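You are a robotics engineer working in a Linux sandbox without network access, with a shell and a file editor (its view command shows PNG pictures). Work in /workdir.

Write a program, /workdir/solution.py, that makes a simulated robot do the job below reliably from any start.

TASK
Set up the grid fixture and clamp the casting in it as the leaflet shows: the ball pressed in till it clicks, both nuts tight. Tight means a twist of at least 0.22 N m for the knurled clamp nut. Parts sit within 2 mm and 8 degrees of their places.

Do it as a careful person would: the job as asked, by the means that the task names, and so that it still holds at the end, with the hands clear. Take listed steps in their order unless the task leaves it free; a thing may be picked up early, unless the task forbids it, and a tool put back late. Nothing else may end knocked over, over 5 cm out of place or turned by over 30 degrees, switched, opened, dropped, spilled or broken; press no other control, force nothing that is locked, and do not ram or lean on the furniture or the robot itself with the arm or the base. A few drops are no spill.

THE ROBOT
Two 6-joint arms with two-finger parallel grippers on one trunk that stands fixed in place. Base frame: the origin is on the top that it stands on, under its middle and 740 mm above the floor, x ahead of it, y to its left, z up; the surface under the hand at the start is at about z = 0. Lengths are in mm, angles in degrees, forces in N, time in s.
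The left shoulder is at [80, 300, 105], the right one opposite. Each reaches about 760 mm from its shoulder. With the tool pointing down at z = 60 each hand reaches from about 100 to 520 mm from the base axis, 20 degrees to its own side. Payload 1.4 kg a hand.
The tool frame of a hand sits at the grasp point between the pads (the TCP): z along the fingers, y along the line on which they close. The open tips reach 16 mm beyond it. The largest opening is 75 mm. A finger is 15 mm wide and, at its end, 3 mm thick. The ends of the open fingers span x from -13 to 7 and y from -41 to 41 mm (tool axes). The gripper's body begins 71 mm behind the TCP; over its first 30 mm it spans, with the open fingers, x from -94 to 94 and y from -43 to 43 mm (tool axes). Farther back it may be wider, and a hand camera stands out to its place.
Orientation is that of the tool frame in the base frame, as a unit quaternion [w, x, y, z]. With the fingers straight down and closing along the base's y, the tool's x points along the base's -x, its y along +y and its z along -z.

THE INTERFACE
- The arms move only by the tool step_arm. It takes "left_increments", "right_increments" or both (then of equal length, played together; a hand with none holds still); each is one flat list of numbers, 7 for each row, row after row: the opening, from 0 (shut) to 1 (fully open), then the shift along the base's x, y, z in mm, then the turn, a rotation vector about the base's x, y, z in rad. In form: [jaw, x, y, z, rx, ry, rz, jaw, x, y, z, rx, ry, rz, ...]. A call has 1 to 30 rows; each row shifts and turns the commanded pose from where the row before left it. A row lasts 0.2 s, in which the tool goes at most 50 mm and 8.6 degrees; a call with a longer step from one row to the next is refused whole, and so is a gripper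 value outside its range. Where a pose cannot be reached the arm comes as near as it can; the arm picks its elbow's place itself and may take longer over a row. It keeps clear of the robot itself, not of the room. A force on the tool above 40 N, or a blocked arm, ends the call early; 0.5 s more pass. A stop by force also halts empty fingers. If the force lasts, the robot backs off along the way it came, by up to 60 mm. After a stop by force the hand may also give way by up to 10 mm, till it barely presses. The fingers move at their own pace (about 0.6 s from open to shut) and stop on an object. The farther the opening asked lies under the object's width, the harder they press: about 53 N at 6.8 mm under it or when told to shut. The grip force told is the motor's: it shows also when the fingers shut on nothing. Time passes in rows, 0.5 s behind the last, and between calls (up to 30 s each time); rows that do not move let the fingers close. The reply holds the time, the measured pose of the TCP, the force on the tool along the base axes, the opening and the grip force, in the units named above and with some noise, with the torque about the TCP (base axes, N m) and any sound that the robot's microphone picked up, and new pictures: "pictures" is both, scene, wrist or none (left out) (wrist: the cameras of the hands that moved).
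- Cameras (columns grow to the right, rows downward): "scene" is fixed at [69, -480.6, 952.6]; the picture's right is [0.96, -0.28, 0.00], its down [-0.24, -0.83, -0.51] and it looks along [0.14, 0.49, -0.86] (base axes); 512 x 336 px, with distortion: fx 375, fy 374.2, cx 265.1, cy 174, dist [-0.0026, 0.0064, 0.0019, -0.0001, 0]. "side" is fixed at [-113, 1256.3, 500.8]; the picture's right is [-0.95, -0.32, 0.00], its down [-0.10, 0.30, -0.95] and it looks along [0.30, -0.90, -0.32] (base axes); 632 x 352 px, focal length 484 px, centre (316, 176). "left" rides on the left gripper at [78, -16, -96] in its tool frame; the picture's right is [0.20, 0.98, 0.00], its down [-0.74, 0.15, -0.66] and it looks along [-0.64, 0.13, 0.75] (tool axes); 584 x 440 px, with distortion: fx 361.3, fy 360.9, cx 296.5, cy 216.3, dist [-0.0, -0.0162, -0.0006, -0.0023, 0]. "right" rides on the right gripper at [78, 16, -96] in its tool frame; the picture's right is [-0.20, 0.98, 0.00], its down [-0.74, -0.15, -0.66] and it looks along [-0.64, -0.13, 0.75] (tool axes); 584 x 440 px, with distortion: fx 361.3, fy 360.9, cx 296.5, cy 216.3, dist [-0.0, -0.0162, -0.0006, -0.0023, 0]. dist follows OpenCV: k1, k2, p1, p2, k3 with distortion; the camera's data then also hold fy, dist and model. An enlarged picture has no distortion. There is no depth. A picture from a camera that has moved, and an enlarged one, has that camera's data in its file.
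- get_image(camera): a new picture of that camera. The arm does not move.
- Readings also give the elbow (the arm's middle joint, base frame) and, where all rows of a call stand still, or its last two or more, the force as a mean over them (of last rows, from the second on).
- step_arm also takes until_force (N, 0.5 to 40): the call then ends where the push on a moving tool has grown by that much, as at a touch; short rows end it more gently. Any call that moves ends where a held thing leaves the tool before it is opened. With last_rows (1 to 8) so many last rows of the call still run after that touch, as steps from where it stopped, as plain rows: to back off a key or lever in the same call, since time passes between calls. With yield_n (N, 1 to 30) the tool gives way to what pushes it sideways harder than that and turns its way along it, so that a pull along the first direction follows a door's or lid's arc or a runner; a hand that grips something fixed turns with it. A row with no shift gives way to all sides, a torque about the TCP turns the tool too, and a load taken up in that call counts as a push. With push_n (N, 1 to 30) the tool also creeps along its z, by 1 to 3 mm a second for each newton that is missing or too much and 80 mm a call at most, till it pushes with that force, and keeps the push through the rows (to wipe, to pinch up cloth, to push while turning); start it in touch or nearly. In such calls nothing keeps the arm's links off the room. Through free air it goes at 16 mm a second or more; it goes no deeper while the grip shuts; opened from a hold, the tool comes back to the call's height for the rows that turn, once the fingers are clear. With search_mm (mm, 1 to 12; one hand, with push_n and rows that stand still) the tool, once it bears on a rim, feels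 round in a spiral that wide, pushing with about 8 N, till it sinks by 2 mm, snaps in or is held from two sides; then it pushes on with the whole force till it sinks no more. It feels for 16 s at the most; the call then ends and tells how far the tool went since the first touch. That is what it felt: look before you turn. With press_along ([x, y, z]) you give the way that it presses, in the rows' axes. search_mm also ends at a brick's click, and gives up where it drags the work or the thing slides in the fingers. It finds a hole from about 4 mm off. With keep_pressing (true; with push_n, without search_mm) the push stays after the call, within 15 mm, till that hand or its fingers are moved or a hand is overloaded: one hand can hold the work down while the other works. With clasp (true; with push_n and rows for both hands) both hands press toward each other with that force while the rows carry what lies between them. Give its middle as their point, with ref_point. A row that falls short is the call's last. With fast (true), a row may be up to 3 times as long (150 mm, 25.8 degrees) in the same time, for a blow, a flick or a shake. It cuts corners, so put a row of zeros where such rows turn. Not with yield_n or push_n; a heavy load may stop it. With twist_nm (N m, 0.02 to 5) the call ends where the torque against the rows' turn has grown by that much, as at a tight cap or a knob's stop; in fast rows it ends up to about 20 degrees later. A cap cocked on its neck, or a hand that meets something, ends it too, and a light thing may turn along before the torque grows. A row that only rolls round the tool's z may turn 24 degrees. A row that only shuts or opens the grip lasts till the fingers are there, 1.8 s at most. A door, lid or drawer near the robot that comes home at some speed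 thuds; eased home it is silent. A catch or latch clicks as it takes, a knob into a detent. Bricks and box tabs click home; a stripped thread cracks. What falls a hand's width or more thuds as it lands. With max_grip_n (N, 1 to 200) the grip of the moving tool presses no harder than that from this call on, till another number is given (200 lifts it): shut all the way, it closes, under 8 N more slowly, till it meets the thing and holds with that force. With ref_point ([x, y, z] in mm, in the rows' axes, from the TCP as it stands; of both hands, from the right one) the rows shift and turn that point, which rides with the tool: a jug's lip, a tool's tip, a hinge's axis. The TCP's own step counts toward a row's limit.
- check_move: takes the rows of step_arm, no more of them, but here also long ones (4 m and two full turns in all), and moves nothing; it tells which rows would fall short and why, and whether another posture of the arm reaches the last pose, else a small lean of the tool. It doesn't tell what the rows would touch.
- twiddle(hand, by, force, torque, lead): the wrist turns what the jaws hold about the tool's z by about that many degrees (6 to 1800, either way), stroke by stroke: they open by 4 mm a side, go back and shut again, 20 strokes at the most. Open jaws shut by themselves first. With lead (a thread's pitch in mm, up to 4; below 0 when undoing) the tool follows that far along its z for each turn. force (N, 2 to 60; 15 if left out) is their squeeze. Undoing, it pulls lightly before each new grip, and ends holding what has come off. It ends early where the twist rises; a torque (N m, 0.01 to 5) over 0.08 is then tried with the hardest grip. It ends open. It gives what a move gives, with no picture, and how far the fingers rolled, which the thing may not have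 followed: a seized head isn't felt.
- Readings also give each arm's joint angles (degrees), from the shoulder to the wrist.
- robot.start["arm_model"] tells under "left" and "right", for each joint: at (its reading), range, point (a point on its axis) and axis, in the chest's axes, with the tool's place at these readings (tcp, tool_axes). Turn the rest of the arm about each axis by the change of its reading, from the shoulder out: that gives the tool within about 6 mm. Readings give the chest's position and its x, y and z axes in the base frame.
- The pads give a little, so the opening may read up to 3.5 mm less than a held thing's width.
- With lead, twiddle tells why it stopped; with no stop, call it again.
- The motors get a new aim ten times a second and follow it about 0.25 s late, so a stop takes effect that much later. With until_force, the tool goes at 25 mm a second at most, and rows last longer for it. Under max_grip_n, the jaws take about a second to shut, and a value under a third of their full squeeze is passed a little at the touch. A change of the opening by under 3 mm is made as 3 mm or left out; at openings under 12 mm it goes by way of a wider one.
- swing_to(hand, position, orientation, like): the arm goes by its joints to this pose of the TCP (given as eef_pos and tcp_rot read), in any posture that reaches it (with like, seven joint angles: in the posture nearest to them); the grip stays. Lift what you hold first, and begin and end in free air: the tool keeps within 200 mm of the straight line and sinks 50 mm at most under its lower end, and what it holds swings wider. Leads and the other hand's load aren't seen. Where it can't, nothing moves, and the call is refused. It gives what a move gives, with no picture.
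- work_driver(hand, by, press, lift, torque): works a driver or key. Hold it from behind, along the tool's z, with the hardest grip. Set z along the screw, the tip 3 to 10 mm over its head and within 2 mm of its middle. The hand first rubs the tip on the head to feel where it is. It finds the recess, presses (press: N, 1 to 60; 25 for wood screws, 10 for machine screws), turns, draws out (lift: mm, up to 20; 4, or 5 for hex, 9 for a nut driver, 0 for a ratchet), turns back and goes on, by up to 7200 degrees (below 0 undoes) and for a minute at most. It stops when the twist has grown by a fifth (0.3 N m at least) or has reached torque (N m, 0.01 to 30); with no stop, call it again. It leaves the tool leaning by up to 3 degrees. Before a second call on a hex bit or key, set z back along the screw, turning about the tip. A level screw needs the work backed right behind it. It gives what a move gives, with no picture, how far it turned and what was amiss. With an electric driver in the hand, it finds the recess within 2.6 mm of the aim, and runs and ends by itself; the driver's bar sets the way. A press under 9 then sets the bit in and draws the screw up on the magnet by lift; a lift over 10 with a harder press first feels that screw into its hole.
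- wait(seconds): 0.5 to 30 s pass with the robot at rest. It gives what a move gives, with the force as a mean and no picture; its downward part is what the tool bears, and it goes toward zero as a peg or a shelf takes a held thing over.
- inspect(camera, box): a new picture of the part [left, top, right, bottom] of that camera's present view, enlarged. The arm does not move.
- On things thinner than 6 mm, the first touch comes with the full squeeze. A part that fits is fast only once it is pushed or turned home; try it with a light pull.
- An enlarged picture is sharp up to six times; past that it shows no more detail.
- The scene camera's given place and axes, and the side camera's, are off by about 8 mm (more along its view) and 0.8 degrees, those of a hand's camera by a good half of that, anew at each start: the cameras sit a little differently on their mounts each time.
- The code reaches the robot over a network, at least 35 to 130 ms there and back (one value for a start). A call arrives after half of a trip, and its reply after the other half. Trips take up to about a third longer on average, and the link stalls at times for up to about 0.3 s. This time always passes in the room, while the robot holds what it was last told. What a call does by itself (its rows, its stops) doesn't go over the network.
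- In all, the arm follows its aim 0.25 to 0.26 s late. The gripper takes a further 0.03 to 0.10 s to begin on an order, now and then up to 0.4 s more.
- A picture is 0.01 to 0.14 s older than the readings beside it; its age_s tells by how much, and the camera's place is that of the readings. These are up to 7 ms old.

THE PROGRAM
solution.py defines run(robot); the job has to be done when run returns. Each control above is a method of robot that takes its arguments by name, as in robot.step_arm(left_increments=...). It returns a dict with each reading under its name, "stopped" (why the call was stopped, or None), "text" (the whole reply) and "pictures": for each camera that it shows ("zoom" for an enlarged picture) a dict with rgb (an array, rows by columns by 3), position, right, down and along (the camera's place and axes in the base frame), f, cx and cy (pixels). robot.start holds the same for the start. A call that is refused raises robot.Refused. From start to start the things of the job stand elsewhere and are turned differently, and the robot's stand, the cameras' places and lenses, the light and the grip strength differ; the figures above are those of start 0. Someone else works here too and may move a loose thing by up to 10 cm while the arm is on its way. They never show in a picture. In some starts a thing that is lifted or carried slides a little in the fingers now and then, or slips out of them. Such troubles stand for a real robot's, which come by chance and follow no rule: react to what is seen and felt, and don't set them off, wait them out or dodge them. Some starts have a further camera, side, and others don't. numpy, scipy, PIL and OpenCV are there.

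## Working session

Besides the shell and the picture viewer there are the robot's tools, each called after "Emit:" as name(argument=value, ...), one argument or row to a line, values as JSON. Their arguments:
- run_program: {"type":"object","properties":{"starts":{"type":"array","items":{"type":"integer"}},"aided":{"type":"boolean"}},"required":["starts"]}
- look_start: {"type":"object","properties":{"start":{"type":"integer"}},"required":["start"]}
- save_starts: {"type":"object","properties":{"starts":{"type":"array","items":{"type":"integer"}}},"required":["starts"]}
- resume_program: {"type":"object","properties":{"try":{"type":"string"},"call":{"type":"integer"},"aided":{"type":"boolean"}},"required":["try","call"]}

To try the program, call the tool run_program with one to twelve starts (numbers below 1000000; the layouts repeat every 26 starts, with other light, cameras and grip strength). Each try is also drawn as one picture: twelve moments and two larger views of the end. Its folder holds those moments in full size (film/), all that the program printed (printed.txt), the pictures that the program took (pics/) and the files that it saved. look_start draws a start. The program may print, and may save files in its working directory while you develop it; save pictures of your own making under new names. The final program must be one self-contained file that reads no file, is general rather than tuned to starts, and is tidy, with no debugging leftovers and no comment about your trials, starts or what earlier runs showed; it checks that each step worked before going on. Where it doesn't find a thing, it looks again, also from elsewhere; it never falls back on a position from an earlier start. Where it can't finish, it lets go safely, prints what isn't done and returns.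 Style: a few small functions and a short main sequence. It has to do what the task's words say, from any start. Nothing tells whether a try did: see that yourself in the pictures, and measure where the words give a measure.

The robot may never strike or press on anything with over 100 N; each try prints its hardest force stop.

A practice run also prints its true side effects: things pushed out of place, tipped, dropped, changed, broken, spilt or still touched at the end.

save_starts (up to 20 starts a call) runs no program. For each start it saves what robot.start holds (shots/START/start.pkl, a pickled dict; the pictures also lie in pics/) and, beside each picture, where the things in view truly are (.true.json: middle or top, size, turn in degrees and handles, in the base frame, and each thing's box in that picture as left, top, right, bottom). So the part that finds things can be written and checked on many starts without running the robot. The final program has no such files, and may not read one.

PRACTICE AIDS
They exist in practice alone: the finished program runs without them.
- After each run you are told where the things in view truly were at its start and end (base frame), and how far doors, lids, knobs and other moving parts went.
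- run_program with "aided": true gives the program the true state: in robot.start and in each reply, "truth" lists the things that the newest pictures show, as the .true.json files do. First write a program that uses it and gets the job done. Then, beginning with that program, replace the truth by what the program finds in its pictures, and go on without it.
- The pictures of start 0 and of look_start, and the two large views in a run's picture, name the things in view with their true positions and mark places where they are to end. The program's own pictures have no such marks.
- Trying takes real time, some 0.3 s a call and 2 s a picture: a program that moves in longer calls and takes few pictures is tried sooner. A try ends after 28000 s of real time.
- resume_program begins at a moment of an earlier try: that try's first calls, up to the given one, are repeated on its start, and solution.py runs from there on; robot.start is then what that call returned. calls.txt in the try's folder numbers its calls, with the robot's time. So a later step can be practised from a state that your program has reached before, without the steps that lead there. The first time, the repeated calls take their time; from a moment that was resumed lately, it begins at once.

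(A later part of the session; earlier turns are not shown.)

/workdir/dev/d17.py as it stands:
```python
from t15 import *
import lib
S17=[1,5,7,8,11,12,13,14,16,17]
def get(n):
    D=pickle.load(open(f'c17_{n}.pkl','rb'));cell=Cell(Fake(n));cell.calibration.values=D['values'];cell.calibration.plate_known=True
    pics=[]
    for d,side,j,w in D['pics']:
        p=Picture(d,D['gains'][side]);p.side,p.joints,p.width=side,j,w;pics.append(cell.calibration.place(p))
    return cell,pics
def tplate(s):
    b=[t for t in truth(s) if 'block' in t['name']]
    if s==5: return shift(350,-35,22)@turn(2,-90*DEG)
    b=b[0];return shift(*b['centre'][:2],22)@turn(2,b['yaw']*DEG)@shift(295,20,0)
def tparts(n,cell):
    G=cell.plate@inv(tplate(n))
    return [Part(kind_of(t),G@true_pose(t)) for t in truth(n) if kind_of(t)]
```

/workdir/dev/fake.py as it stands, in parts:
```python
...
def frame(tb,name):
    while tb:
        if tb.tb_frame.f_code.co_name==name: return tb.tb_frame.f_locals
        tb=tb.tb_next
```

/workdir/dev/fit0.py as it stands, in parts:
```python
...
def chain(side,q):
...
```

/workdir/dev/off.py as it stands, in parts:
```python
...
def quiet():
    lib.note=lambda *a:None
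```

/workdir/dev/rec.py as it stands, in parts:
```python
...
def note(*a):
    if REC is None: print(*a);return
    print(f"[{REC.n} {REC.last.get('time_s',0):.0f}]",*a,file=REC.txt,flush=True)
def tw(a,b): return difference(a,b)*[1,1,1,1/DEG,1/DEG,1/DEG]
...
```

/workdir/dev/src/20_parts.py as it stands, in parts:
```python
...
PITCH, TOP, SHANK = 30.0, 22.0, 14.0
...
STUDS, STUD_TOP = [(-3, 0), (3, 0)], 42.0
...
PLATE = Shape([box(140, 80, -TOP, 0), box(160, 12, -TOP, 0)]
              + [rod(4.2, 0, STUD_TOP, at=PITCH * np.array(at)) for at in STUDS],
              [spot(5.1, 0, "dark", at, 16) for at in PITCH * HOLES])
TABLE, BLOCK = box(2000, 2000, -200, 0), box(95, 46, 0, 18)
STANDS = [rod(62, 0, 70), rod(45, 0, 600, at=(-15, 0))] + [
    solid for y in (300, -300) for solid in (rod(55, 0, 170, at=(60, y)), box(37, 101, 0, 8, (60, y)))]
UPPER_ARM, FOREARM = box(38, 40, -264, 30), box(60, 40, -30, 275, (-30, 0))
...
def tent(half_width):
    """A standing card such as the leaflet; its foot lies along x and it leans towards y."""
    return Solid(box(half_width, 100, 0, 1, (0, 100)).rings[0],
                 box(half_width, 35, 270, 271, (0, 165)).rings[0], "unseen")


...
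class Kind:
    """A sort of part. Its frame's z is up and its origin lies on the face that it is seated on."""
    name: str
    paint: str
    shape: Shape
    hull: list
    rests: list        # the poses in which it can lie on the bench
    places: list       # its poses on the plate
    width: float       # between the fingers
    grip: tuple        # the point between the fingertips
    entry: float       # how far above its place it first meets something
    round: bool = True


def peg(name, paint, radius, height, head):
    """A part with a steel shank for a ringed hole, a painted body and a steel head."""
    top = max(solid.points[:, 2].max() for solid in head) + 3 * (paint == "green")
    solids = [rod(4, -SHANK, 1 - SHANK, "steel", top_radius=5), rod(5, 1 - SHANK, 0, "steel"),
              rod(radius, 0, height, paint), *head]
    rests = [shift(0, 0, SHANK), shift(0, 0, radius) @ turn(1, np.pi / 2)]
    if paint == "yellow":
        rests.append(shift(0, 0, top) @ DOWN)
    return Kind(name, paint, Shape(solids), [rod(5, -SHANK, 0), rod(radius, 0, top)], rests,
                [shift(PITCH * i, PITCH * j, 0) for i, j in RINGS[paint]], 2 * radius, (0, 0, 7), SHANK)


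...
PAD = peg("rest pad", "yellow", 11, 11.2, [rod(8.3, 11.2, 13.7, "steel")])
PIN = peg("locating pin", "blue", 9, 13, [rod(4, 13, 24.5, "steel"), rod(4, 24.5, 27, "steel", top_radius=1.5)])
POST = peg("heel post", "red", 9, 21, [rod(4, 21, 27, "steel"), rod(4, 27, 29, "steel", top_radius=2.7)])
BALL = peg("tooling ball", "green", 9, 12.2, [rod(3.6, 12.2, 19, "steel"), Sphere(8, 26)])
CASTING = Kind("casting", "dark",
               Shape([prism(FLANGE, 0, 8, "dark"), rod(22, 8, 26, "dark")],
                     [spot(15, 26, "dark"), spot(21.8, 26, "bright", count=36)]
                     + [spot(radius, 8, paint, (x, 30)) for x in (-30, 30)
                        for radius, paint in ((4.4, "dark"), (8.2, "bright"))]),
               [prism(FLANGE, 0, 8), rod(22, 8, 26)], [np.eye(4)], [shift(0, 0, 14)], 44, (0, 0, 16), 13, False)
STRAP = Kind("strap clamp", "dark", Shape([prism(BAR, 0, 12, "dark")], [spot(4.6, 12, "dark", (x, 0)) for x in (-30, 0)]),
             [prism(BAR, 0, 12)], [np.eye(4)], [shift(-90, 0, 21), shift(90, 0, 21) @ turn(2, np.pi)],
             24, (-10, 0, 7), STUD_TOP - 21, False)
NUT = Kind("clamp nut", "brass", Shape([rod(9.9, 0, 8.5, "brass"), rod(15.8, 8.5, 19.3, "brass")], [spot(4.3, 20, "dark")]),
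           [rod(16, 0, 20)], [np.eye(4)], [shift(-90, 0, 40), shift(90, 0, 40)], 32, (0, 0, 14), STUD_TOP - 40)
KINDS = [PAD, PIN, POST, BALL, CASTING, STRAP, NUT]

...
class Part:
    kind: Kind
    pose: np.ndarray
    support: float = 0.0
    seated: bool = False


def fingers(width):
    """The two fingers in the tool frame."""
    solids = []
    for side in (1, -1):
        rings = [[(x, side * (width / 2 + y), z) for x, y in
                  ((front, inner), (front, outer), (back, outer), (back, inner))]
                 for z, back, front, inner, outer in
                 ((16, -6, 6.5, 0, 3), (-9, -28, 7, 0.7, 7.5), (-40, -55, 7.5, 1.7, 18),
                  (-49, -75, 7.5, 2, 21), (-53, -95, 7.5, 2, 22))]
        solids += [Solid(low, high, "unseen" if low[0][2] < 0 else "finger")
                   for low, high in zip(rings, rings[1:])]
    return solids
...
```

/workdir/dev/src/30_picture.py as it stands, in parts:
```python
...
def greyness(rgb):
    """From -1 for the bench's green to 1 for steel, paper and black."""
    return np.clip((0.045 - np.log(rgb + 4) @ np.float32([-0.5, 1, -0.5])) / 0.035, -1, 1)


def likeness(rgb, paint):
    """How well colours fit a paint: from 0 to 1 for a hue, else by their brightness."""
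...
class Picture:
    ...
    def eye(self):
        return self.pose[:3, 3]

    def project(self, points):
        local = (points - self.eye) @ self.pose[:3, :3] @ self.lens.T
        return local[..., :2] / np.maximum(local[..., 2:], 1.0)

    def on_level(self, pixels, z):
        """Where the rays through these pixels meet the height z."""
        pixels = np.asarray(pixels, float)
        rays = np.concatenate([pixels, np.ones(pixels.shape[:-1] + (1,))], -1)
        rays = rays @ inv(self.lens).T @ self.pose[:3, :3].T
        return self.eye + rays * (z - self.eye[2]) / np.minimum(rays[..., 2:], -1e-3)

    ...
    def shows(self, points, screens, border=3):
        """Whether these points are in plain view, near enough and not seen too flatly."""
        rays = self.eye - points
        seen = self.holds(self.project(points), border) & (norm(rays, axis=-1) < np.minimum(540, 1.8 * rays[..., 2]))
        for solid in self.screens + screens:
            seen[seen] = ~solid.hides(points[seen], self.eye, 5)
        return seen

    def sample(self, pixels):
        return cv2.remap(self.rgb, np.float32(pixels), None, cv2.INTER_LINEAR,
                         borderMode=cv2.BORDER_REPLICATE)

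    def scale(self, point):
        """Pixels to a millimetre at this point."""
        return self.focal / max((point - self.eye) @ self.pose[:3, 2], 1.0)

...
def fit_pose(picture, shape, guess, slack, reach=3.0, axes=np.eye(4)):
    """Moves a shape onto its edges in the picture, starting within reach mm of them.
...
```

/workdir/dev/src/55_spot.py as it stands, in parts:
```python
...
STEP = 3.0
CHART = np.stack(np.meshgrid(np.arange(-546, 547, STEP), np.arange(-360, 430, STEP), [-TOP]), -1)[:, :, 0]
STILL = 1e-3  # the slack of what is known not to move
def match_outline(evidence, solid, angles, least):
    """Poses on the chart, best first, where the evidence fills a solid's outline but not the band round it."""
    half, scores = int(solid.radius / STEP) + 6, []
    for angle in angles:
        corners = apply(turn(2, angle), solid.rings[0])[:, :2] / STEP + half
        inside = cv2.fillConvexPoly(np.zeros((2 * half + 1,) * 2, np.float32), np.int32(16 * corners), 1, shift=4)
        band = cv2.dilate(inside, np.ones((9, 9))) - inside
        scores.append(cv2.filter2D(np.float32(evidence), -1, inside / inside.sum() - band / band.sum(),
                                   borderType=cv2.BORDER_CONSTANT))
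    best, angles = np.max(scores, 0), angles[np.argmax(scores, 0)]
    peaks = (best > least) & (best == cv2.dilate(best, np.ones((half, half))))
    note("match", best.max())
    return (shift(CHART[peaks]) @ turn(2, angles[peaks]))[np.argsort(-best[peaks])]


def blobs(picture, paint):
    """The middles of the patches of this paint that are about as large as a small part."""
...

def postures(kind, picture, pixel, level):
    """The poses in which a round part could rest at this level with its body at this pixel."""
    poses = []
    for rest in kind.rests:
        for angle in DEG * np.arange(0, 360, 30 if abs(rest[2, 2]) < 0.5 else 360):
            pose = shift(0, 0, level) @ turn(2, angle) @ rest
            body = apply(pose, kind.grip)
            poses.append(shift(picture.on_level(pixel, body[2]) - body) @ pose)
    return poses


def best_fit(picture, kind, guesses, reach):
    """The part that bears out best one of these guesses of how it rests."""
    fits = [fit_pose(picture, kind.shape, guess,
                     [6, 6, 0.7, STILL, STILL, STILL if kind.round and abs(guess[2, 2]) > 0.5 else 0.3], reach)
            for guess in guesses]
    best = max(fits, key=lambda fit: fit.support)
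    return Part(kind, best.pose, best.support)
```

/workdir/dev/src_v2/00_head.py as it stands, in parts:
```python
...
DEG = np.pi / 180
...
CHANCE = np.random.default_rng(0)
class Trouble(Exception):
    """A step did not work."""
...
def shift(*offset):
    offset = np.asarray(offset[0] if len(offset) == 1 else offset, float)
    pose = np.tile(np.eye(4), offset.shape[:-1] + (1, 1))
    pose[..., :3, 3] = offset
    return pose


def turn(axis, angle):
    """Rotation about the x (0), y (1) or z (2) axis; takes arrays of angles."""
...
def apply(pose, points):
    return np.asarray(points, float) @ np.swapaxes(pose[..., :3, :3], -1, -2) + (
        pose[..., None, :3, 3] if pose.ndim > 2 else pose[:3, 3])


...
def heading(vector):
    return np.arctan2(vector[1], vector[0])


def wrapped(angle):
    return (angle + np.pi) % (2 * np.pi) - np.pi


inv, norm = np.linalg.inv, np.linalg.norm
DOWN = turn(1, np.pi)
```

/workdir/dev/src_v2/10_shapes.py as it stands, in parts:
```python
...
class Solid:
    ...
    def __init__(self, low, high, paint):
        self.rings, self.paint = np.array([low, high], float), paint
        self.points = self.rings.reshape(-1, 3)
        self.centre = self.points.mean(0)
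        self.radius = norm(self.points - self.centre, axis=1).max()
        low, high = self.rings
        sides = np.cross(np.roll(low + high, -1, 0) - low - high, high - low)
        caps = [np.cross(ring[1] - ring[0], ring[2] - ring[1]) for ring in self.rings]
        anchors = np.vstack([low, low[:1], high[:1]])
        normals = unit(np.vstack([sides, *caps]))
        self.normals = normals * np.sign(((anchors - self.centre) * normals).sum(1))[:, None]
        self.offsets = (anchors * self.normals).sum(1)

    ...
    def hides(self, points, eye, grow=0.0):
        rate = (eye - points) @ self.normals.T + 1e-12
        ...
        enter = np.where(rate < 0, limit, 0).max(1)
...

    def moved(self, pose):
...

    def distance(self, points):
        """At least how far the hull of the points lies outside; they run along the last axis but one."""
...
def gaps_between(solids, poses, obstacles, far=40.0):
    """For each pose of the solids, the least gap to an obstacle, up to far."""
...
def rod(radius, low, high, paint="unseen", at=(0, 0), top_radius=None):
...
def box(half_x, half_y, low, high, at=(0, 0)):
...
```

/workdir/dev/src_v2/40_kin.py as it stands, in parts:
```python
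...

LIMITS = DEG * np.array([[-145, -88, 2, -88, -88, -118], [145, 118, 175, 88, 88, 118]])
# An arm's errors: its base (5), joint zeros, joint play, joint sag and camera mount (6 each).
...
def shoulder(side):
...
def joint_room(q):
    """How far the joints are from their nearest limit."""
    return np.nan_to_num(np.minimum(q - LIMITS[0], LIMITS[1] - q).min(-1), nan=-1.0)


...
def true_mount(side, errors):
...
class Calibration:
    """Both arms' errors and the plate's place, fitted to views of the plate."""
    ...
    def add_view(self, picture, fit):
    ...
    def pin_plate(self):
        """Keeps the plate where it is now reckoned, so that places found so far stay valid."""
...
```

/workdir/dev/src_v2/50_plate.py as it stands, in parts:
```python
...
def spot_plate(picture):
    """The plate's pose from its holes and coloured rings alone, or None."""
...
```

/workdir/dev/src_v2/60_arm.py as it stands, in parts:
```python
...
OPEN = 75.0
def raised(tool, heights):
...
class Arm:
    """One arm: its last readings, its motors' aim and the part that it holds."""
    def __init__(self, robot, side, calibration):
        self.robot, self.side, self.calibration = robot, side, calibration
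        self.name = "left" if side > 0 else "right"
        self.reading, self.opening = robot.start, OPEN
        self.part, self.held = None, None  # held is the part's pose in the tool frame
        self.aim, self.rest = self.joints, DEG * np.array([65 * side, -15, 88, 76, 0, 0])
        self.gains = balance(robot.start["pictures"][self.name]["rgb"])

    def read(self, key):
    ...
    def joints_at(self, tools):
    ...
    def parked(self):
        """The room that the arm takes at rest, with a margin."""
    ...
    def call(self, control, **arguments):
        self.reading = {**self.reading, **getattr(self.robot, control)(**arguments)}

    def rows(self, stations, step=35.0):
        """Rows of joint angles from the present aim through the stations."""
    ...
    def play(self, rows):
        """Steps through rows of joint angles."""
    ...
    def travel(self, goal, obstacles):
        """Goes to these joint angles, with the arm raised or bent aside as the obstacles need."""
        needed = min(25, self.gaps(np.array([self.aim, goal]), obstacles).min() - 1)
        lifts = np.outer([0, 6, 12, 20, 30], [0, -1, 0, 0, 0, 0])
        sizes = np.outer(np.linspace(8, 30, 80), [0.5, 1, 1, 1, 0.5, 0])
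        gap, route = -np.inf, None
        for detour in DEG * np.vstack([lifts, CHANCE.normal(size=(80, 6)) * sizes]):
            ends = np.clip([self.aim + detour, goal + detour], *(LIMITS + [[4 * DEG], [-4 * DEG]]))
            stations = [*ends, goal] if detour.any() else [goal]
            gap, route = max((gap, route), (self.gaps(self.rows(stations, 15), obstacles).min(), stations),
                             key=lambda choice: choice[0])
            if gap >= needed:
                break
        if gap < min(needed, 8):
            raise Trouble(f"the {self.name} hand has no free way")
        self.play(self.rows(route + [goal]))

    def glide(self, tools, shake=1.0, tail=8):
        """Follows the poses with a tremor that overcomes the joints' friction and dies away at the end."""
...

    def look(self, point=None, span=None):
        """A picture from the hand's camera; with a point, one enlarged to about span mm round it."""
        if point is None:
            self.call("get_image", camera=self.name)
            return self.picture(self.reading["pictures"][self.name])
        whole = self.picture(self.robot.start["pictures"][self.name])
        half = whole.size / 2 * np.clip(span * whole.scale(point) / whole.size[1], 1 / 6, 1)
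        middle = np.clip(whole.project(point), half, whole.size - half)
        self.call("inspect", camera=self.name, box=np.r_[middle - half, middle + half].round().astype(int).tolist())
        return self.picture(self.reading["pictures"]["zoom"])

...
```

View /workdir/pics/m.png

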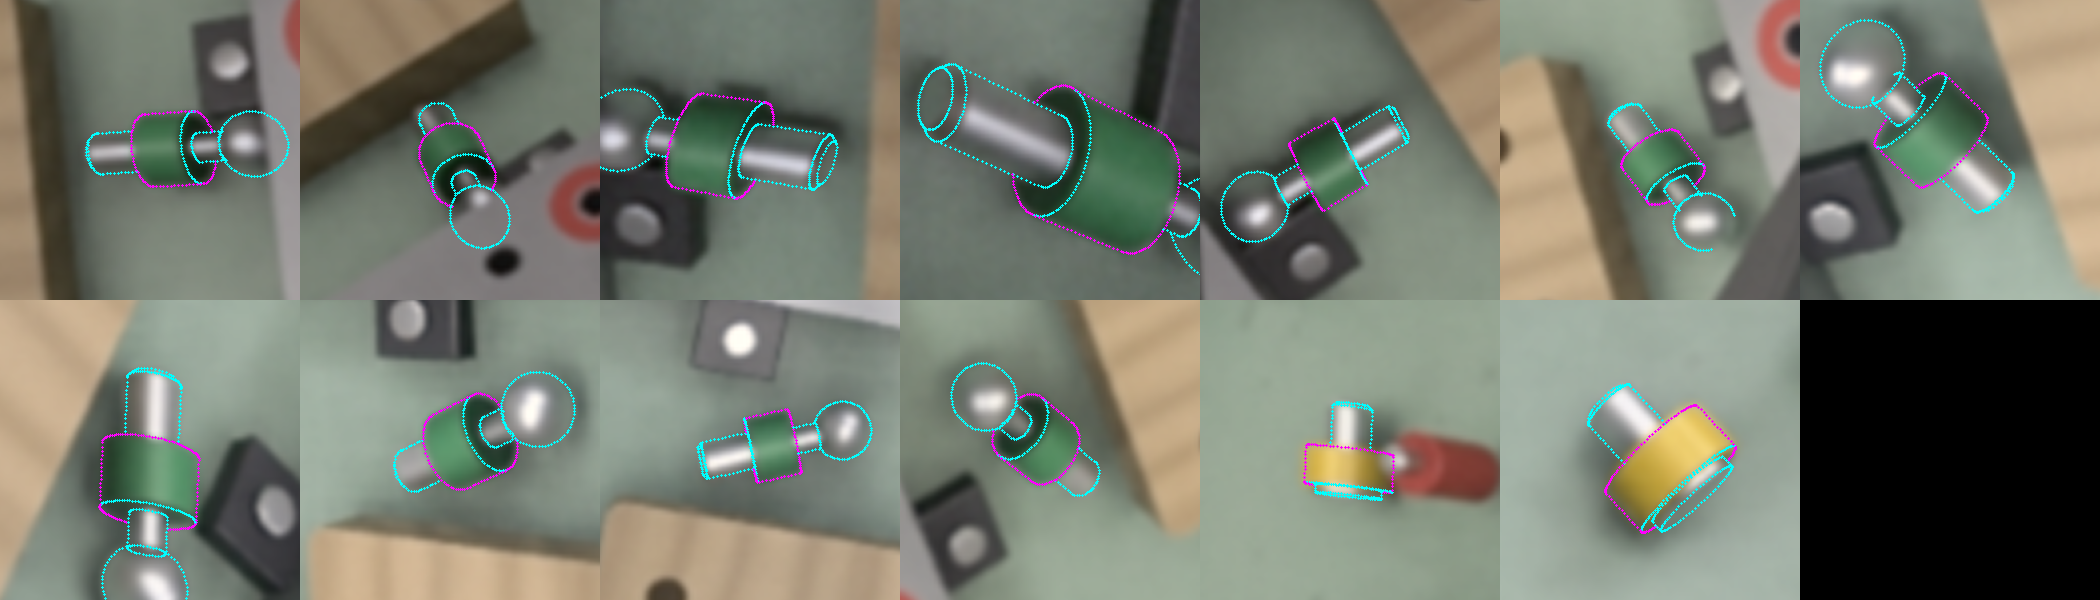

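```bash
cd /workdir/dev; python3 - <<'E'
p='src/40_kin.py';s=open(p).read()
s=s.replace("LIMITS = DEG * np.array([[-145, -88, 2, -88, -88, -118], [145, 118, 175, 88, 88, 118]])",
"LIMITS = DEG * np.array([[-145, -88, 30, -88, -80, -118], [145, 118, 175, 88, 80, 118]])")
s=s.replace('''    """How far the joints are from their nearest limit."""
    return np.nan_to_num(np.minimum(q - LIMITS[0], LIMITS[1] - q).min(-1), nan=-1.0)
''','''    """How far the joints are from their limits and from bringing the wrist over the shoulder."""
    out = 20 + np.sin(np.cumsum(q[..., 1:4], -1) - [0, 0.24, 0]) @ [264, 252, 74]
    room = np.minimum(q - LIMITS[0], LIMITS[1] - q).min(-1)
    return np.nan_to_num(np.minimum(room, (out - 70) / 300), nan=-1.0)
''')
open(p,'w').write(s)

p='src/20_parts.py';s=open(p).read()
s=s.replace('''           [rod(16, 0, 20)], [np.eye(4)], [shift(-90, 0, 40), shift(90, 0, 40)], 32, (0, 0, 14), STUD_TOP - 40)
''','''           [rod(16, 0, 20)], [np.eye(4), shift(0, 0, 16) @ turn(1, np.pi / 2), shift(0, 0, 20) @ DOWN],
           [shift(-90, 0, 40), shift(90, 0, 40)], 32, (0, 0, 14), STUD_TOP - 40)
''')
s=s.replace('''    round: bool = True

''','''    round: bool = True

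    @property
    def opening(self):
        return self.width + (20 if self is STRAP else 15)

''',1)
s=s.replace('''    support: float = 0.0
    seated: bool = False
''','''    support: float = 0.0
    place: np.ndarray = None  # on the plate, once the part is seated

    @property
    def seated(self):
        return self.place is not None

    @property
    def body(self):
        return apply(self.pose, self.kind.grip)

    @property
    def hull(self):
        return [solid.moved(self.pose) for solid in self.kind.hull]
''')
open(p,'w').write(s)

p='src/60_arm.py';s=open(p).read()
s=s.replace('''            stations = [*ends, goal] if detour.any() else [goal]
            gap, route = max((gap, route), (self.gaps(self.rows(stations, 15), obstacles).min(), stations),
                             key=lambda choice: choice[0])
''','''            stations = [*ends, goal] if detour.any() else [goal]
            rows = self.rows(stations, 15)
            if joint_room(rows).min() >= min(0, joint_room(self.aim)):
                gap, route = max((gap, route), (self.gaps(rows, obstacles).min(), stations), key=lambda way: way[0])
''')
s=s.replace('''        self.reading = {**self.reading, **getattr(self.robot, control)(**arguments)}
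''','''        self.reading = {**self.reading, **getattr(self.robot, control)(**arguments)}
        self.clicked |= any(sound in self.reading["text"] for sound in ("snap", "click"))
''')
s=s.replace('''        self.reading, self.opening = robot.start, OPEN
''','''        self.reading, self.opening, self.clicked = robot.start, OPEN, False
''')
s=s.replace('''    def look(self, point=None, span=None):
        """A picture from the hand's camera; with a point, one enlarged to about span mm round it."""
        if point is None:
            self.call("get_image", camera=self.name)
            return self.picture(self.reading["pictures"][self.name])
        whole = self.picture(self.robot.start["pictures"][self.name])
        half = whole.size / 2 * np.clip(span * whole.scale(point) / whole.size[1], 1 / 6, 1)
        middle = np.clip(whole.project(point), half, whole.size - half)
''','''    def slide(self, tool, start, end, **style):
        """Glides straight up or down between two heights over a pose."""
        self.glide(raised(tool, np.linspace(start, end, int(abs(end - start) / 5) + 2)[1:]), **style)

    def look(self):
        self.call("get_image", camera=self.name)
        return self.picture(self.reading["pictures"][self.name])

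    def close_up(self, part):
        """An enlarged picture of a part."""
        whole = self.picture(self.robot.start["pictures"][self.name])
        span = 3 * max(solid.radius for solid in part.kind.hull) + 25
        half = whole.size / 2 * np.clip(span * whole.scale(part.body) / whole.size[1], 1 / 6, 1)
        middle = np.clip(whole.project(part.body), half, whole.size - half)
''')
open(p,'w').write(s)

p='src/55_spot.py';s=open(p).read()
i=s.index('def postures')
s=s[:i]+'''def postures(kind, picture, pixel, level):
    """The poses in which a round part could rest at this level, or in a hole, with its body at this pixel."""
    poses = []
    for rest in kind.rests + [np.eye(4)] * int(level > 0):
        for angle in DEG * np.arange(0, 360, 360 if on_end(rest) else 30):
            pose = shift(0, 0, level) @ turn(2, angle) @ rest
            body = apply(pose, kind.grip)
            poses.append(shift(picture.on_level(pixel, body[2]) - body) @ pose)
    return poses


def on_end(pose):
    return abs(pose[2, 2]) > 0.5


def best_fit(picture, kind, guesses, reach):
    """The part that best bears out one of these guesses, or its reverse; upright ones are favoured."""
    if not kind.round:
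        points = kind.hull[0].points
        guesses = guesses + [guess @ shift((points.min(0) + points.max(0)) * [1, 1, 0]) @ turn(2, np.pi)
                             for guess in guesses]
    parts = []
    for guess in guesses:
        tilt, spin = (STILL, STILL if kind.round else 0.3) if on_end(guess) else (0.03, 0.3)
        fit = fit_pose(picture, kind.shape, guess, [6, 6, 0.7, tilt, tilt, spin], reach)
        odd = kind is not BALL and guess[2, 2] < 0.5
        parts.append(Part(kind, fit.pose, fit.support * fit.count / (fit.count + 2) - 0.1 * odd))
    return max(parts, key=lambda part: part.support)
'''
open(p,'w').write(s)
E
cat > src/70_cell.py <<'E'
# ---------------------------------------------------------------- looking round the bench

def grid(*ranges):
    """Every combination of the values, as one flat array for each range."""
    return [values.ravel() for values in np.meshgrid(*ranges, indexing="ij")]


class Cell:
    """Both arms and all that is known of the bench."""

    def __init__(self, robot):
        self.calibration = Calibration()
        self.arms = [Arm(robot, side, self.calibration) for side in (1, -1)]
        self.floors, self.parts = [TABLE], []
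        # Until they are seen, the things on the bench and behind it are given ample room.
        self.furniture = [box(400, 2000, 0, 300, (785, 0)).moved(turn(2, angle) @ shift(120 * abs(angle), 0, 0))
                          for angle in (-0.8, 0, 0.8)] + [CLUTTER]

    @property
    def plate(self):
        return self.calibration.plate()

    def obstacles(self, arm, but=None):
        parts = [solid for part in self.parts if part is not but for solid in part.hull]
        return self.floors + STANDS + self.furniture + parts + self.other(arm).parked()

    def other(self, arm):
        return self.arms[arm.side > 0]

    def level(self, points):
        """The height of the bench, the plate or the block under these points."""
        flat = points[..., None, :] * [1, 1, 0]
        return np.max([(floor.distance(flat) < 1e-6) * floor.top for floor in self.floors], 0)

    def park(self, arm):
        if np.abs(arm.aim - arm.rest).max() > 5 * DEG:
            arm.travel(arm.rest, self.obstacles(arm))

    def go(self, arm, q):
        """Parks the other arm and takes this one to the joint angles."""
        self.park(self.other(arm))
        arm.travel(q, self.obstacles(arm))

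    def viewpoints(self, arm, point, distance):
        """Joint angles at which the hand's camera sees the point, and how slanted each view is."""
        azimuth, slant, spin = grid(DEG * np.arange(0, 360, 30), DEG * np.array([8, 20, 32, 44, 55]),
                                    DEG * np.arange(0, 360, 20))
        cameras = shift(point) @ turn(2, azimuth) @ turn(1, slant) @ shift(0, 0, distance) @ DOWN @ turn(2, spin)
        q = arm.joints_at(cameras @ turn(0, -14 * DEG) @ inv(true_mount(arm.side, arm.errors)))
        keep = (joint_room(q) > 6 * DEG) & (q[:, 2] > 45 * DEG) & (np.abs(q[:, [0, 4]]) < [1.9, 1.1]).all(1)
        for solid in STANDS:
            keep &= ~solid.hides(cameras[:, :3, 3], point + 30 * Z, 15)
        keep[keep] = arm.gaps(q[keep], self.obstacles(arm)) > 30
        return q[keep], slant[keep]

    def look_at(self, point):
        """A picture of this point by whichever hand sees it well, or None."""
        offers = [(abs(slant / DEG - 22) + 8 * norm(q - arm.aim) + 0.1 * distance + 10 * CHANCE.random(), arm, q)
                  for arm in self.arms for distance in (340, 420)
                  for q, slant in zip(*self.viewpoints(arm, point, distance))]
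        return self.photograph(*min(offers, key=lambda offer: offer[0])[1:]) if offers else None

    def photograph(self, arm, q):
        """A picture from these joint angles, or None. If it shows the plate, it adds to the calibration."""
        arm.opening = OPEN
        try:
            self.go(arm, q)
            arm.play(np.array([q] * 3))
        except Trouble:
            note("no photo")
            return None
        picture = arm.look()
        guess = spot_plate(picture)
        if guess is not None:
            fit = fit_pose(picture, PLATE, guess, [5] * 3 + [2 * DEG] * 3, 1.5)
            note("plate", arm.name, round(fit.support, 2), fit.count, tw(fit.pose, self.plate))
            if fit.support > 0.6:
                self.calibration.add_view(picture, fit)
        return self.calibration.place(picture)

    def find_plate(self):
        for x, y in itertools.product((350, 250, 450), (-100, 100, -300, 300)):
            self.look_at(np.array([x, y, 0.0]))
            if self.calibration.plate_known:
                self.furniture = [WALL.moved(self.plate), tent(700).moved(self.plate @ shift(0, 110, -TOP)), CLUTTER]
                return
        raise Trouble("the plate is not to be seen")

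    def calibrate(self, arm):
        """Views the plate from postures that differ as much as they can."""
        q = np.vstack([self.viewpoints(arm, self.plate[:3, 3], distance)[0] for distance in (240, 300, 360, 420)])
        novelty, pictures = 100 - norm(q - arm.aim, axis=1), []
        while len(q) and len(self.calibration.views[arm.side]) < 7 and len(pictures) < 12:
            chosen = q[novelty.argmax()]
            novelty = np.minimum(novelty, norm((q - chosen) * [2, 1, 1, 1, 1, 0.7], axis=1))
            pictures.append(self.photograph(arm, chosen))
        return [picture for picture in pictures if picture]

    def sweep(self, start, pictures=()):
        """Yields pictures of every stretch of the bench that those given don't show, from the start outwards."""
        spots = apply(self.plate, CHART[1:-20:10, ::10].reshape(-1, 3))
        reach = np.hypot(spots[:, 0] - 60, np.abs(spots[:, 1]) - 300)
        spots = spots[(reach > 90) & (reach < 660) & (norm(spots, axis=1) > 90) & (spots[:, 0] > 0)]
        for picture in pictures:
            spots = spots[~picture.shows(spots, STANDS, 30)]
        while len(spots):
            gaps = norm(spots - spots[norm(spots - start, axis=1).argmin()], axis=1)
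            picture = self.look_at(spots[gaps < 200].mean(0))
            note("sweep", len(spots), spots[gaps < 200].mean(0), picture and picture.side)
            spots = spots[(gaps > 50) & ~(picture.shows(spots, STANDS, 30) if picture else gaps < 100)]
            if picture:
                yield picture

    def chart(self, picture, points, screens):
        """The picture's colours at points of the plate's frame, and whether each point is seen."""
        points = apply(self.plate, points)
        return picture.sample(picture.project(points)), picture.shows(points, screens)

    def find_furniture(self, pictures):
        """Places the leaflet and the wooden block."""
        plate = [solid.moved(self.plate) for solid in PLATE.solids]
        paper = wood = 0
        for picture in pictures:
            colours, seen = self.chart(picture, CHART, STANDS + plate)
            paper += seen * (1.5 * greyness(colours) - 0.5)
            colours, seen = self.chart(picture, CHART + BLOCK.top * Z, STANDS + plate)
            wood += seen * (2 * likeness(colours, "wood") - 1)
        blocks = match_outline(np.clip(wood, -1, 1), BLOCK, DEG * np.arange(0, 180, 2), 0.7)
        feet = match_outline(np.clip(paper, -1, 1), box(210, 50, 0, 1, (0, 50)), DEG * np.arange(-30, 31), 0.4)
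        note("furniture", [(pose[:2, 3], heading(pose[:, 0]) / DEG) for pose in [*blocks[:1], *feet[:1]]])
        self.floors = [TABLE, plate[0]] + [BLOCK.moved(self.plate @ pose) for pose in blocks[:1]]
        self.furniture = [WALL.moved(self.plate), *plate[1:]] + [tent(215).moved(self.plate @ pose) for pose in feet[:1]]

    def round_parts(self, picture, screens):
        """Yields the parts that are told by their colour."""
        rings = apply(self.plate, [place[:3, 3] for kind in PEGS for place in kind.places])
        for kind in PEGS + [NUT]:
            for pixel in blobs(picture, kind.paint):
                guesses = []
                for floor in self.floors:
                    point = picture.on_level([pixel], floor.top + 12)
                    charted = (np.abs(apply(inv(self.plate), point)[0, :2]) < -CHART[0, 0, :2]).all()
                    if charted and self.level(point) == floor.top and picture.shows(point, screens, 12):
                        guesses += postures(kind, picture, pixel, floor.top)
                if guesses and norm(picture.on_level(pixel, TOP) - rings, axis=1).min() > 11:
                    yield best_fit(picture, kind, guesses, 4)

    def dark_parts(self, picture, screens):
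        """Yields the parts that are grey against the bench, or dark against the plate or the block."""
        levels = self.level(apply(self.plate, CHART))
        colours, seen = self.chart(picture, CHART + np.multiply.outer(levels + 10, Z), screens)
        value = colours.max(2)
        lightest = cv2.dilate(value * ((levels > 0) & seen), np.ones((31, 31)))
        dark = np.where(levels > 0, np.clip(6 - 10 * value / (lightest + 1), -1, 1), greyness(colours))
        for kind in (CASTING, STRAP):
            for pose in self.plate @ match_outline(seen * dark, kind.hull[0], DEG * np.arange(0, 180, 10), 0.9):
                yield best_fit(picture, kind, [raised(pose, self.level(pose[:3, 3]))], 7)

    def take_stock(self, picture):
        """Brings the loose parts up to date with a picture."""
        screens = STANDS + self.furniture + self.floors[1:] + self.other(picture).parked()
        screens += [solid for part in self.parts if part.seated for solid in part.hull]
        for part in self.parts:
            others = [solid for other in self.parts if other is not part for solid in other.hull]
            if not part.seated and picture.shows(part.body[None] + 3 * Z, screens + others, 30):
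                part.support *= 1 if best_fit(picture, part.kind, [part.pose], 6).support > 0.3 else 0.7
        self.parts = [part for part in self.parts if part.seated or part.support > 0.4]
        for new in [*self.round_parts(picture, screens), *self.dark_parts(picture, screens)]:
            old = min(self.parts, key=lambda part: norm(part.body - new.body), default=None)
            if old is None or norm(old.body - new.body) > 25:
                self.parts += [new] * int(new.support > 0.5)
            elif not old.seated and new.support > old.support:
                old.kind, old.pose, old.support = new.kind, new.pose, new.support

    def survey(self):
        """Calibrates the arms on the plate and finds everything on the bench."""
        for arm in self.arms:
            arm.play(arm.rows([np.r_[arm.aim[0], arm.rest[1:]], arm.rest]))
        self.find_plate()
        pictures = [picture for arm in self.arms[::-1] for picture in self.calibrate(arm)]
        self.calibration.pin_plate()
        pictures += self.sweep(2000 * Y, [self.calibration.place(picture) for picture in pictures])
        self.find_furniture([self.calibration.place(picture) for picture in pictures])
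        for picture in pictures:
            self.take_stock(picture)
        note("stock", *[f"\n   {p.kind.name} {p.support:.2f} {p.body} {p.pose[2, 2]:.0f}" for p in self.parts])

    def free_places(self, kind):
        return [place for place in kind.places if not any(part.place is place for part in self.parts)]

    def loose(self, kind):
        """The best attested loose parts of a kind, as many as are still needed."""
        parts = [part for part in self.parts if part.kind is kind and not part.seated]
        return sorted(parts, key=lambda part: -part.support)[:len(self.free_places(kind))]

    def search(self, kind, start):
        """Looks for missing parts of a kind, from the start outwards."""
        pictures = itertools.chain(filter(None, map(self.look_at, [start] * 2)), self.sweep(start))
        while len(self.loose(kind)) < len(self.free_places(kind)) and (picture := next(pictures, None)):
            self.take_stock(picture)
E
cat > src/80_plan.py <<'E'
# ---------------------------------------------------------------- choosing grips

TILTS, SPINS = DEG * np.arange(-175, 185, 5), DEG * np.arange(0, 360, 10)
HOVER = 42.0


def grip_pose(kind, tilt, spin):
    """The tool in the part's frame. A tilt turns it about the line on which the fingers close."""
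    bend = np.sin(2 * np.abs(tilt))[..., None]
    return (shift(kind.grip + 2 * bend * Z) @ turn(2, spin) @ turn(1, tilt) @ DOWN
            @ shift((-11 - 1.5 * np.abs(bend)) * Z))


def elbow_room(cell, arm, part, pose, q):
    """The gaps of a hand that is open round the part at this pose; it may all but touch what the part rests on."""
    under = [floor for floor in cell.floors if floor.top == cell.level(pose[:3, 3])]
    beside = [solid for solid in cell.obstacles(arm, part) if solid not in under]
    under += [CASTING.hull[0].moved(pose)] * (part.kind is CASTING)
    return np.minimum(arm.gaps(q, beside, part.kind.opening, []), 3 * arm.gaps(q, under, part.kind.opening, []) + 6)


def grip_costs(cell, part, pose, hover=HOVER):
    """How awkward each arm, tilt and spin is with the part at this pose; inf where it can't be."""
    tools = pose @ grip_pose(part.kind, *grid(TILTS, SPINS))
    upright = (tools[:, 2, 2] < -0.5) & (np.abs(tools[:, 2, 1]) < 0.36)
    costs = np.full((2, len(tools)), np.inf)
    for arm, row in zip(cell.arms, costs):
        q, above = (arm.joints_at(raised(tools[upright], z)) for z in (0, hover))
        room = np.minimum(joint_room(q), joint_room(above)) / DEG
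        index, q, room = (values[room > 2] for values in (np.flatnonzero(upright), q, room))
        gaps = elbow_room(cell, arm, part, pose, q)
        row[index] = np.where(gaps > 0, 70 / np.clip(gaps + 0.5, 0.5, 14) + 40 / np.minimum(room, 12)
                              + 12 * (1 + tools[index, 2, 2]) + 40 * np.abs(tools[index, 2, 1])
                              + 0.5 * np.abs(q[:, 5]), np.inf)
    return costs.reshape(2, len(TILTS), len(SPINS))


def spin_costs(kind):
    """The cost of gripping with one spin and putting down with another.

    A round part needs no certain spin. A strap that is gripped askew turns into line with the fingers.
    """
    skew = np.abs(wrapped(SPINS[:, None] - SPINS))
    if kind is STRAP:
        return np.where((skew < 35 * DEG) & (np.abs(np.sin(SPINS)) < 0.01), 50 * skew, np.inf)
    return np.where(kind.round | (skew < DEG), 0, np.inf)


def stopovers(cell, part):
    """Free poses on the bench or the plate where the part can be put down for a new grip."""
    kind, poses = part.kind, []
    spots = [(x, y, -TOP) for x in range(-240, 241, 60) for y in (-150, -215)]
    for x, y, z in spots + [(x, y, 0) for x in (-105, -45, 15) for y in (-45, 45)]:
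        for lying, rest in enumerate(kind.rests[:2]):
            turns = [0] if kind.round and not lying else np.arange(8) * np.pi / 4
            poses += [cell.plate @ shift(x, y, z) @ turn(2, angle) @ rest for angle in turns if lying or z < 0]
    poses = np.array(poses)
    return poses[gaps_between(kind.hull, raised(poses, 8), cell.obstacles(cell.arms[0], part)) > 7]


@dataclass
class Leg:
    """One carry: which arm grips which part how, and where it puts it."""
    cost: float
    arm: Arm
    part: Part
    grip: np.ndarray     # the tool in the part's frame, before the fingers shut
    release: np.ndarray  # the tool in the target's frame
    target: np.ndarray
    place: np.ndarray    # the target in the plate's frame; None for a stopover


def plan_leg(cell, part, place, stops, whim):
    """The first carry of the best way to the place with up to so many stopovers; whim varies the choice."""
    kind, spins = part.kind, spin_costs(part.kind)
    targets = [cell.plate @ place, *(stopovers(cell, part) if stops else [])]
    costs = np.array([grip_costs(cell, part, pose, HOVER if index else kind.entry + 25)
                      for index, pose in enumerate(targets)])
    costs += whim * CHANCE.random(costs.shape)
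    onward = np.r_[0, np.full(len(targets) - 1, np.inf)]
    for _ in range(stops):
        putting = (costs + onward[:, None, None, None]).min(0)
        onward[1:] = (costs[1:] + (putting[:, :, None] + spins).min(-1)).min((1, 2, 3))
        onward[1:] += [10 + 15 * (cell.level(pose[:3, 3]) > 0) for pose in targets[1:]]
    putting = costs + onward[:, None, None, None]
    taking = grip_costs(cell, part, part.pose) + whim * CHANCE.random(costs.shape[1:])
    total = taking[..., None] + spins + putting.min(0)[:, :, None]
    side, tilt, first, last = np.unravel_index(total.argmin(), total.shape)
    stop = putting[:, side, tilt, last].argmin()
    return Leg(total.min(), cell.arms[side], part, grip_pose(kind, TILTS[tilt], SPINS[first]),
               grip_pose(kind, TILTS[tilt], SPINS[last]), targets[stop], None if stop else place)


def choose_leg(cell, kind, whim):
    """The best next carry for any loose part of this kind."""
    pairs = list(itertools.product(cell.loose(kind), cell.free_places(kind)))
    if not pairs:
        raise Trouble(f"no loose {kind.name} is to be seen")
    legs = [plan_leg(cell, part, place, 0, whim) for part, place in pairs]
    for part, place in pairs:
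        if min(leg.cost for leg in legs) > 70 + 2 * whim:
            legs.append(plan_leg(cell, part, place, 2, whim))
    leg = min(legs, key=lambda leg: leg.cost)
    note("leg", kind.name, round(leg.cost), leg.arm.name, "from", leg.part.body, round(leg.part.pose[2, 2]), "tilt", round(np.arccos(-(leg.part.pose @ leg.grip)[2, 2]) / DEG), "to", leg.target[:3, 3], round(leg.target[2, 2]), "tilt", round(np.arccos(-(leg.target @ leg.release)[2, 2]) / DEG))
    if leg.cost == np.inf:
        cell.parts.remove(leg.part)
        raise Trouble(f"the {kind.name} can't be gripped where it lies")
    return leg
E
python3 - <<'E'
p='src/20_parts.py';s=open(p).read()
s=s.replace("TABLE, BLOCK = box(2000, 2000, -200, 0), box(95, 46, 0, 18)\n","TABLE, BLOCK = box(2000, 2000, -200, 0), box(95, 46, 0, 18)\nWALL, CLUTTER = box(2000, 200, -TOP, 900, (0, 610)), box(2000, 2000, 0, 85)\n")
s=s.replace("KINDS = [PAD, PIN, POST, BALL, CASTING, STRAP, NUT]","PEGS = [PAD, PIN, POST, BALL]\nKINDS = PEGS + [CASTING, STRAP, NUT]")
open(p,'w').write(s)
p='src/10_shapes.py';s=open(p).read()
s=s.replace("        self.centre = self.points.mean(0)\n","        self.centre, self.top = self.points.mean(0), self.points[:, 2].max()\n")
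open(p,'w').write(s)
p='src/55_spot.py';s=open(p).read()
s=s.replace('    note("match", best.max())\n','').replace("np.arange(-360, 430, STEP)","np.arange(-345, 330, STEP)")
open(p,'w').write(s)
p='src/20_parts.py';s=open(p).read()
s=s.replace("max(solid.points[:, 2].max() for solid in head)","max(solid.top for solid in head)")
open(p,'w').write(s)
p='src/70_cell.py';s=open(p).read()
s=s.replace("CHART[1:-20:10, ::10]","CHART[5:-25:10, 2::10]")
open(p,'w').write(s)
E
cat > t38.py <<'E'
from d17 import *
quiet()
for n in map(int,sys.argv[1:]):
    cell,pics=get(n);cell.find_furniture(pics);t=time.time()
    for i,p in enumerate(pics):
        if (n,i) not in((16,2),(17,9)): cell.take_stock(p)
    T=tparts(n,cell);o=[]
    for p in sorted(cell.parts,key=lambda p:KINDS.index(p.kind)):
        c=min((x for x in T if x.kind is p.kind),key=lambda x:norm(x.body-p.body));d=norm(c.body-p.body)
        o.append(f"{p.kind.name.split()[-1]}:{p.support:.2f}/{d:.0f}"+('!' if abs(p.pose[2,2]-c.pose[2,2])>.3 else ''))
    print(n,round(time.time()-t),len(cell.parts),len(T),*o,flush=True)
    pickle.dump((cell.floors,cell.furniture,[(KINDS.index(p.kind),p.pose,p.support) for p in cell.parts]),open(f'w_{n}.pkl','wb'))
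E
export OMP_NUM_THREADS=1 OPENBLAS_NUM_THREADS=1; (python3 t38.py 1 5 7 8 11 & python3 t38.py 12 13 14 16 17; wait)
```

```text
1 17 13 13 pad:0.66/12 pad:0.64/0 pad:0.89/1 pin:0.78/3 pin:0.87/3 post:0.76/2 post:0.79/1 ball:0.81/1 casting:0.85/1 clamp:0.89/3 clamp:0.97/1 nut:0.77/3 nut:0.85/2
12 20 13 13 pad:0.94/2 pad:0.84/1 pad:0.86/1 pin:0.87/1 pin:0.75/0 post:0.83/0 post:0.65/2 ball:0.79/5 casting:0.78/2 clamp:0.98/1 clamp:0.79/2 nut:0.96/1 nut:0.86/1
5 19 13 13 pad:0.78/1 pad:0.72/2 pad:0.67/3 pin:0.82/0 pin:0.88/1 post:0.74/4 post:0.46/6 ball:0.64/1 casting:0.80/3 clamp:0.98/2 clamp:0.87/1 nut:0.93/2 nut:0.88/3
13 19 13 13 pad:0.72/2 pad:0.66/2 pad:0.73/2 pin:0.78/1 pin:0.74/2 post:0.73/1 post:0.72/2 ball:0.64/1 casting:0.80/1 clamp:0.88/1 clamp:0.98/2 nut:0.91/2 nut:0.94/2
7 22 13 13 pad:0.64/1 pad:0.62/1 pad:0.70/1 pin:0.71/0 pin:0.74/4 post:0.61/4 post:0.68/6 ball:0.73/0 casting:0.92/2 clamp:0.98/1 clamp:0.75/5 nut:0.94/2 nut:0.86/4
14 20 12 13 pad:0.86/1 pad:0.66/1 pad:0.73/1 pin:0.81/1 pin:0.79/1 post:0.74/0 post:0.84/2 ball:0.76/3 casting:0.78/1 clamp:0.98/2 nut:0.83/1 nut:0.89/1
8 20 13 13 pad:0.92/0 pad:0.77/2 pad:0.79/1 pin:0.75/2 pin:0.76/2 post:0.77/2 post:0.78/2 ball:0.72/1 casting:0.76/2 clamp:0.98/1 clamp:0.94/1 nut:0.90/1 nut:0.86/2
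16 20 13 13 pad:0.74/1 pad:0.83/1 pad:0.79/1 pin:0.83/3 pin:0.79/1 post:0.80/1 post:0.75/3 ball:0.77/1 casting:0.84/1 clamp:0.99/1 clamp:0.97/4 nut:0.92/1 nut:0.94/4
11 20 13 13 pad:0.76/1 pad:0.67/1 pad:0.74/0 pin:0.79/1 pin:0.78/1 post:0.74/0 post:0.80/1 ball:0.79/0 casting:0.82/1 clamp:0.83/3 clamp:0.94/1 nut:0.84/2 nut:0.87/1
17 31 13 13 pad:0.82/1 pad:0.81/2 pad:0.73/5 pin:0.65/8 pin:0.79/4 post:0.63/8 post:0.69/2 ball:0.79/1 casting:0.75/1 clamp:0.82/1 clamp:0.89/1 nut:0.92/1 nut:0.94/1
```

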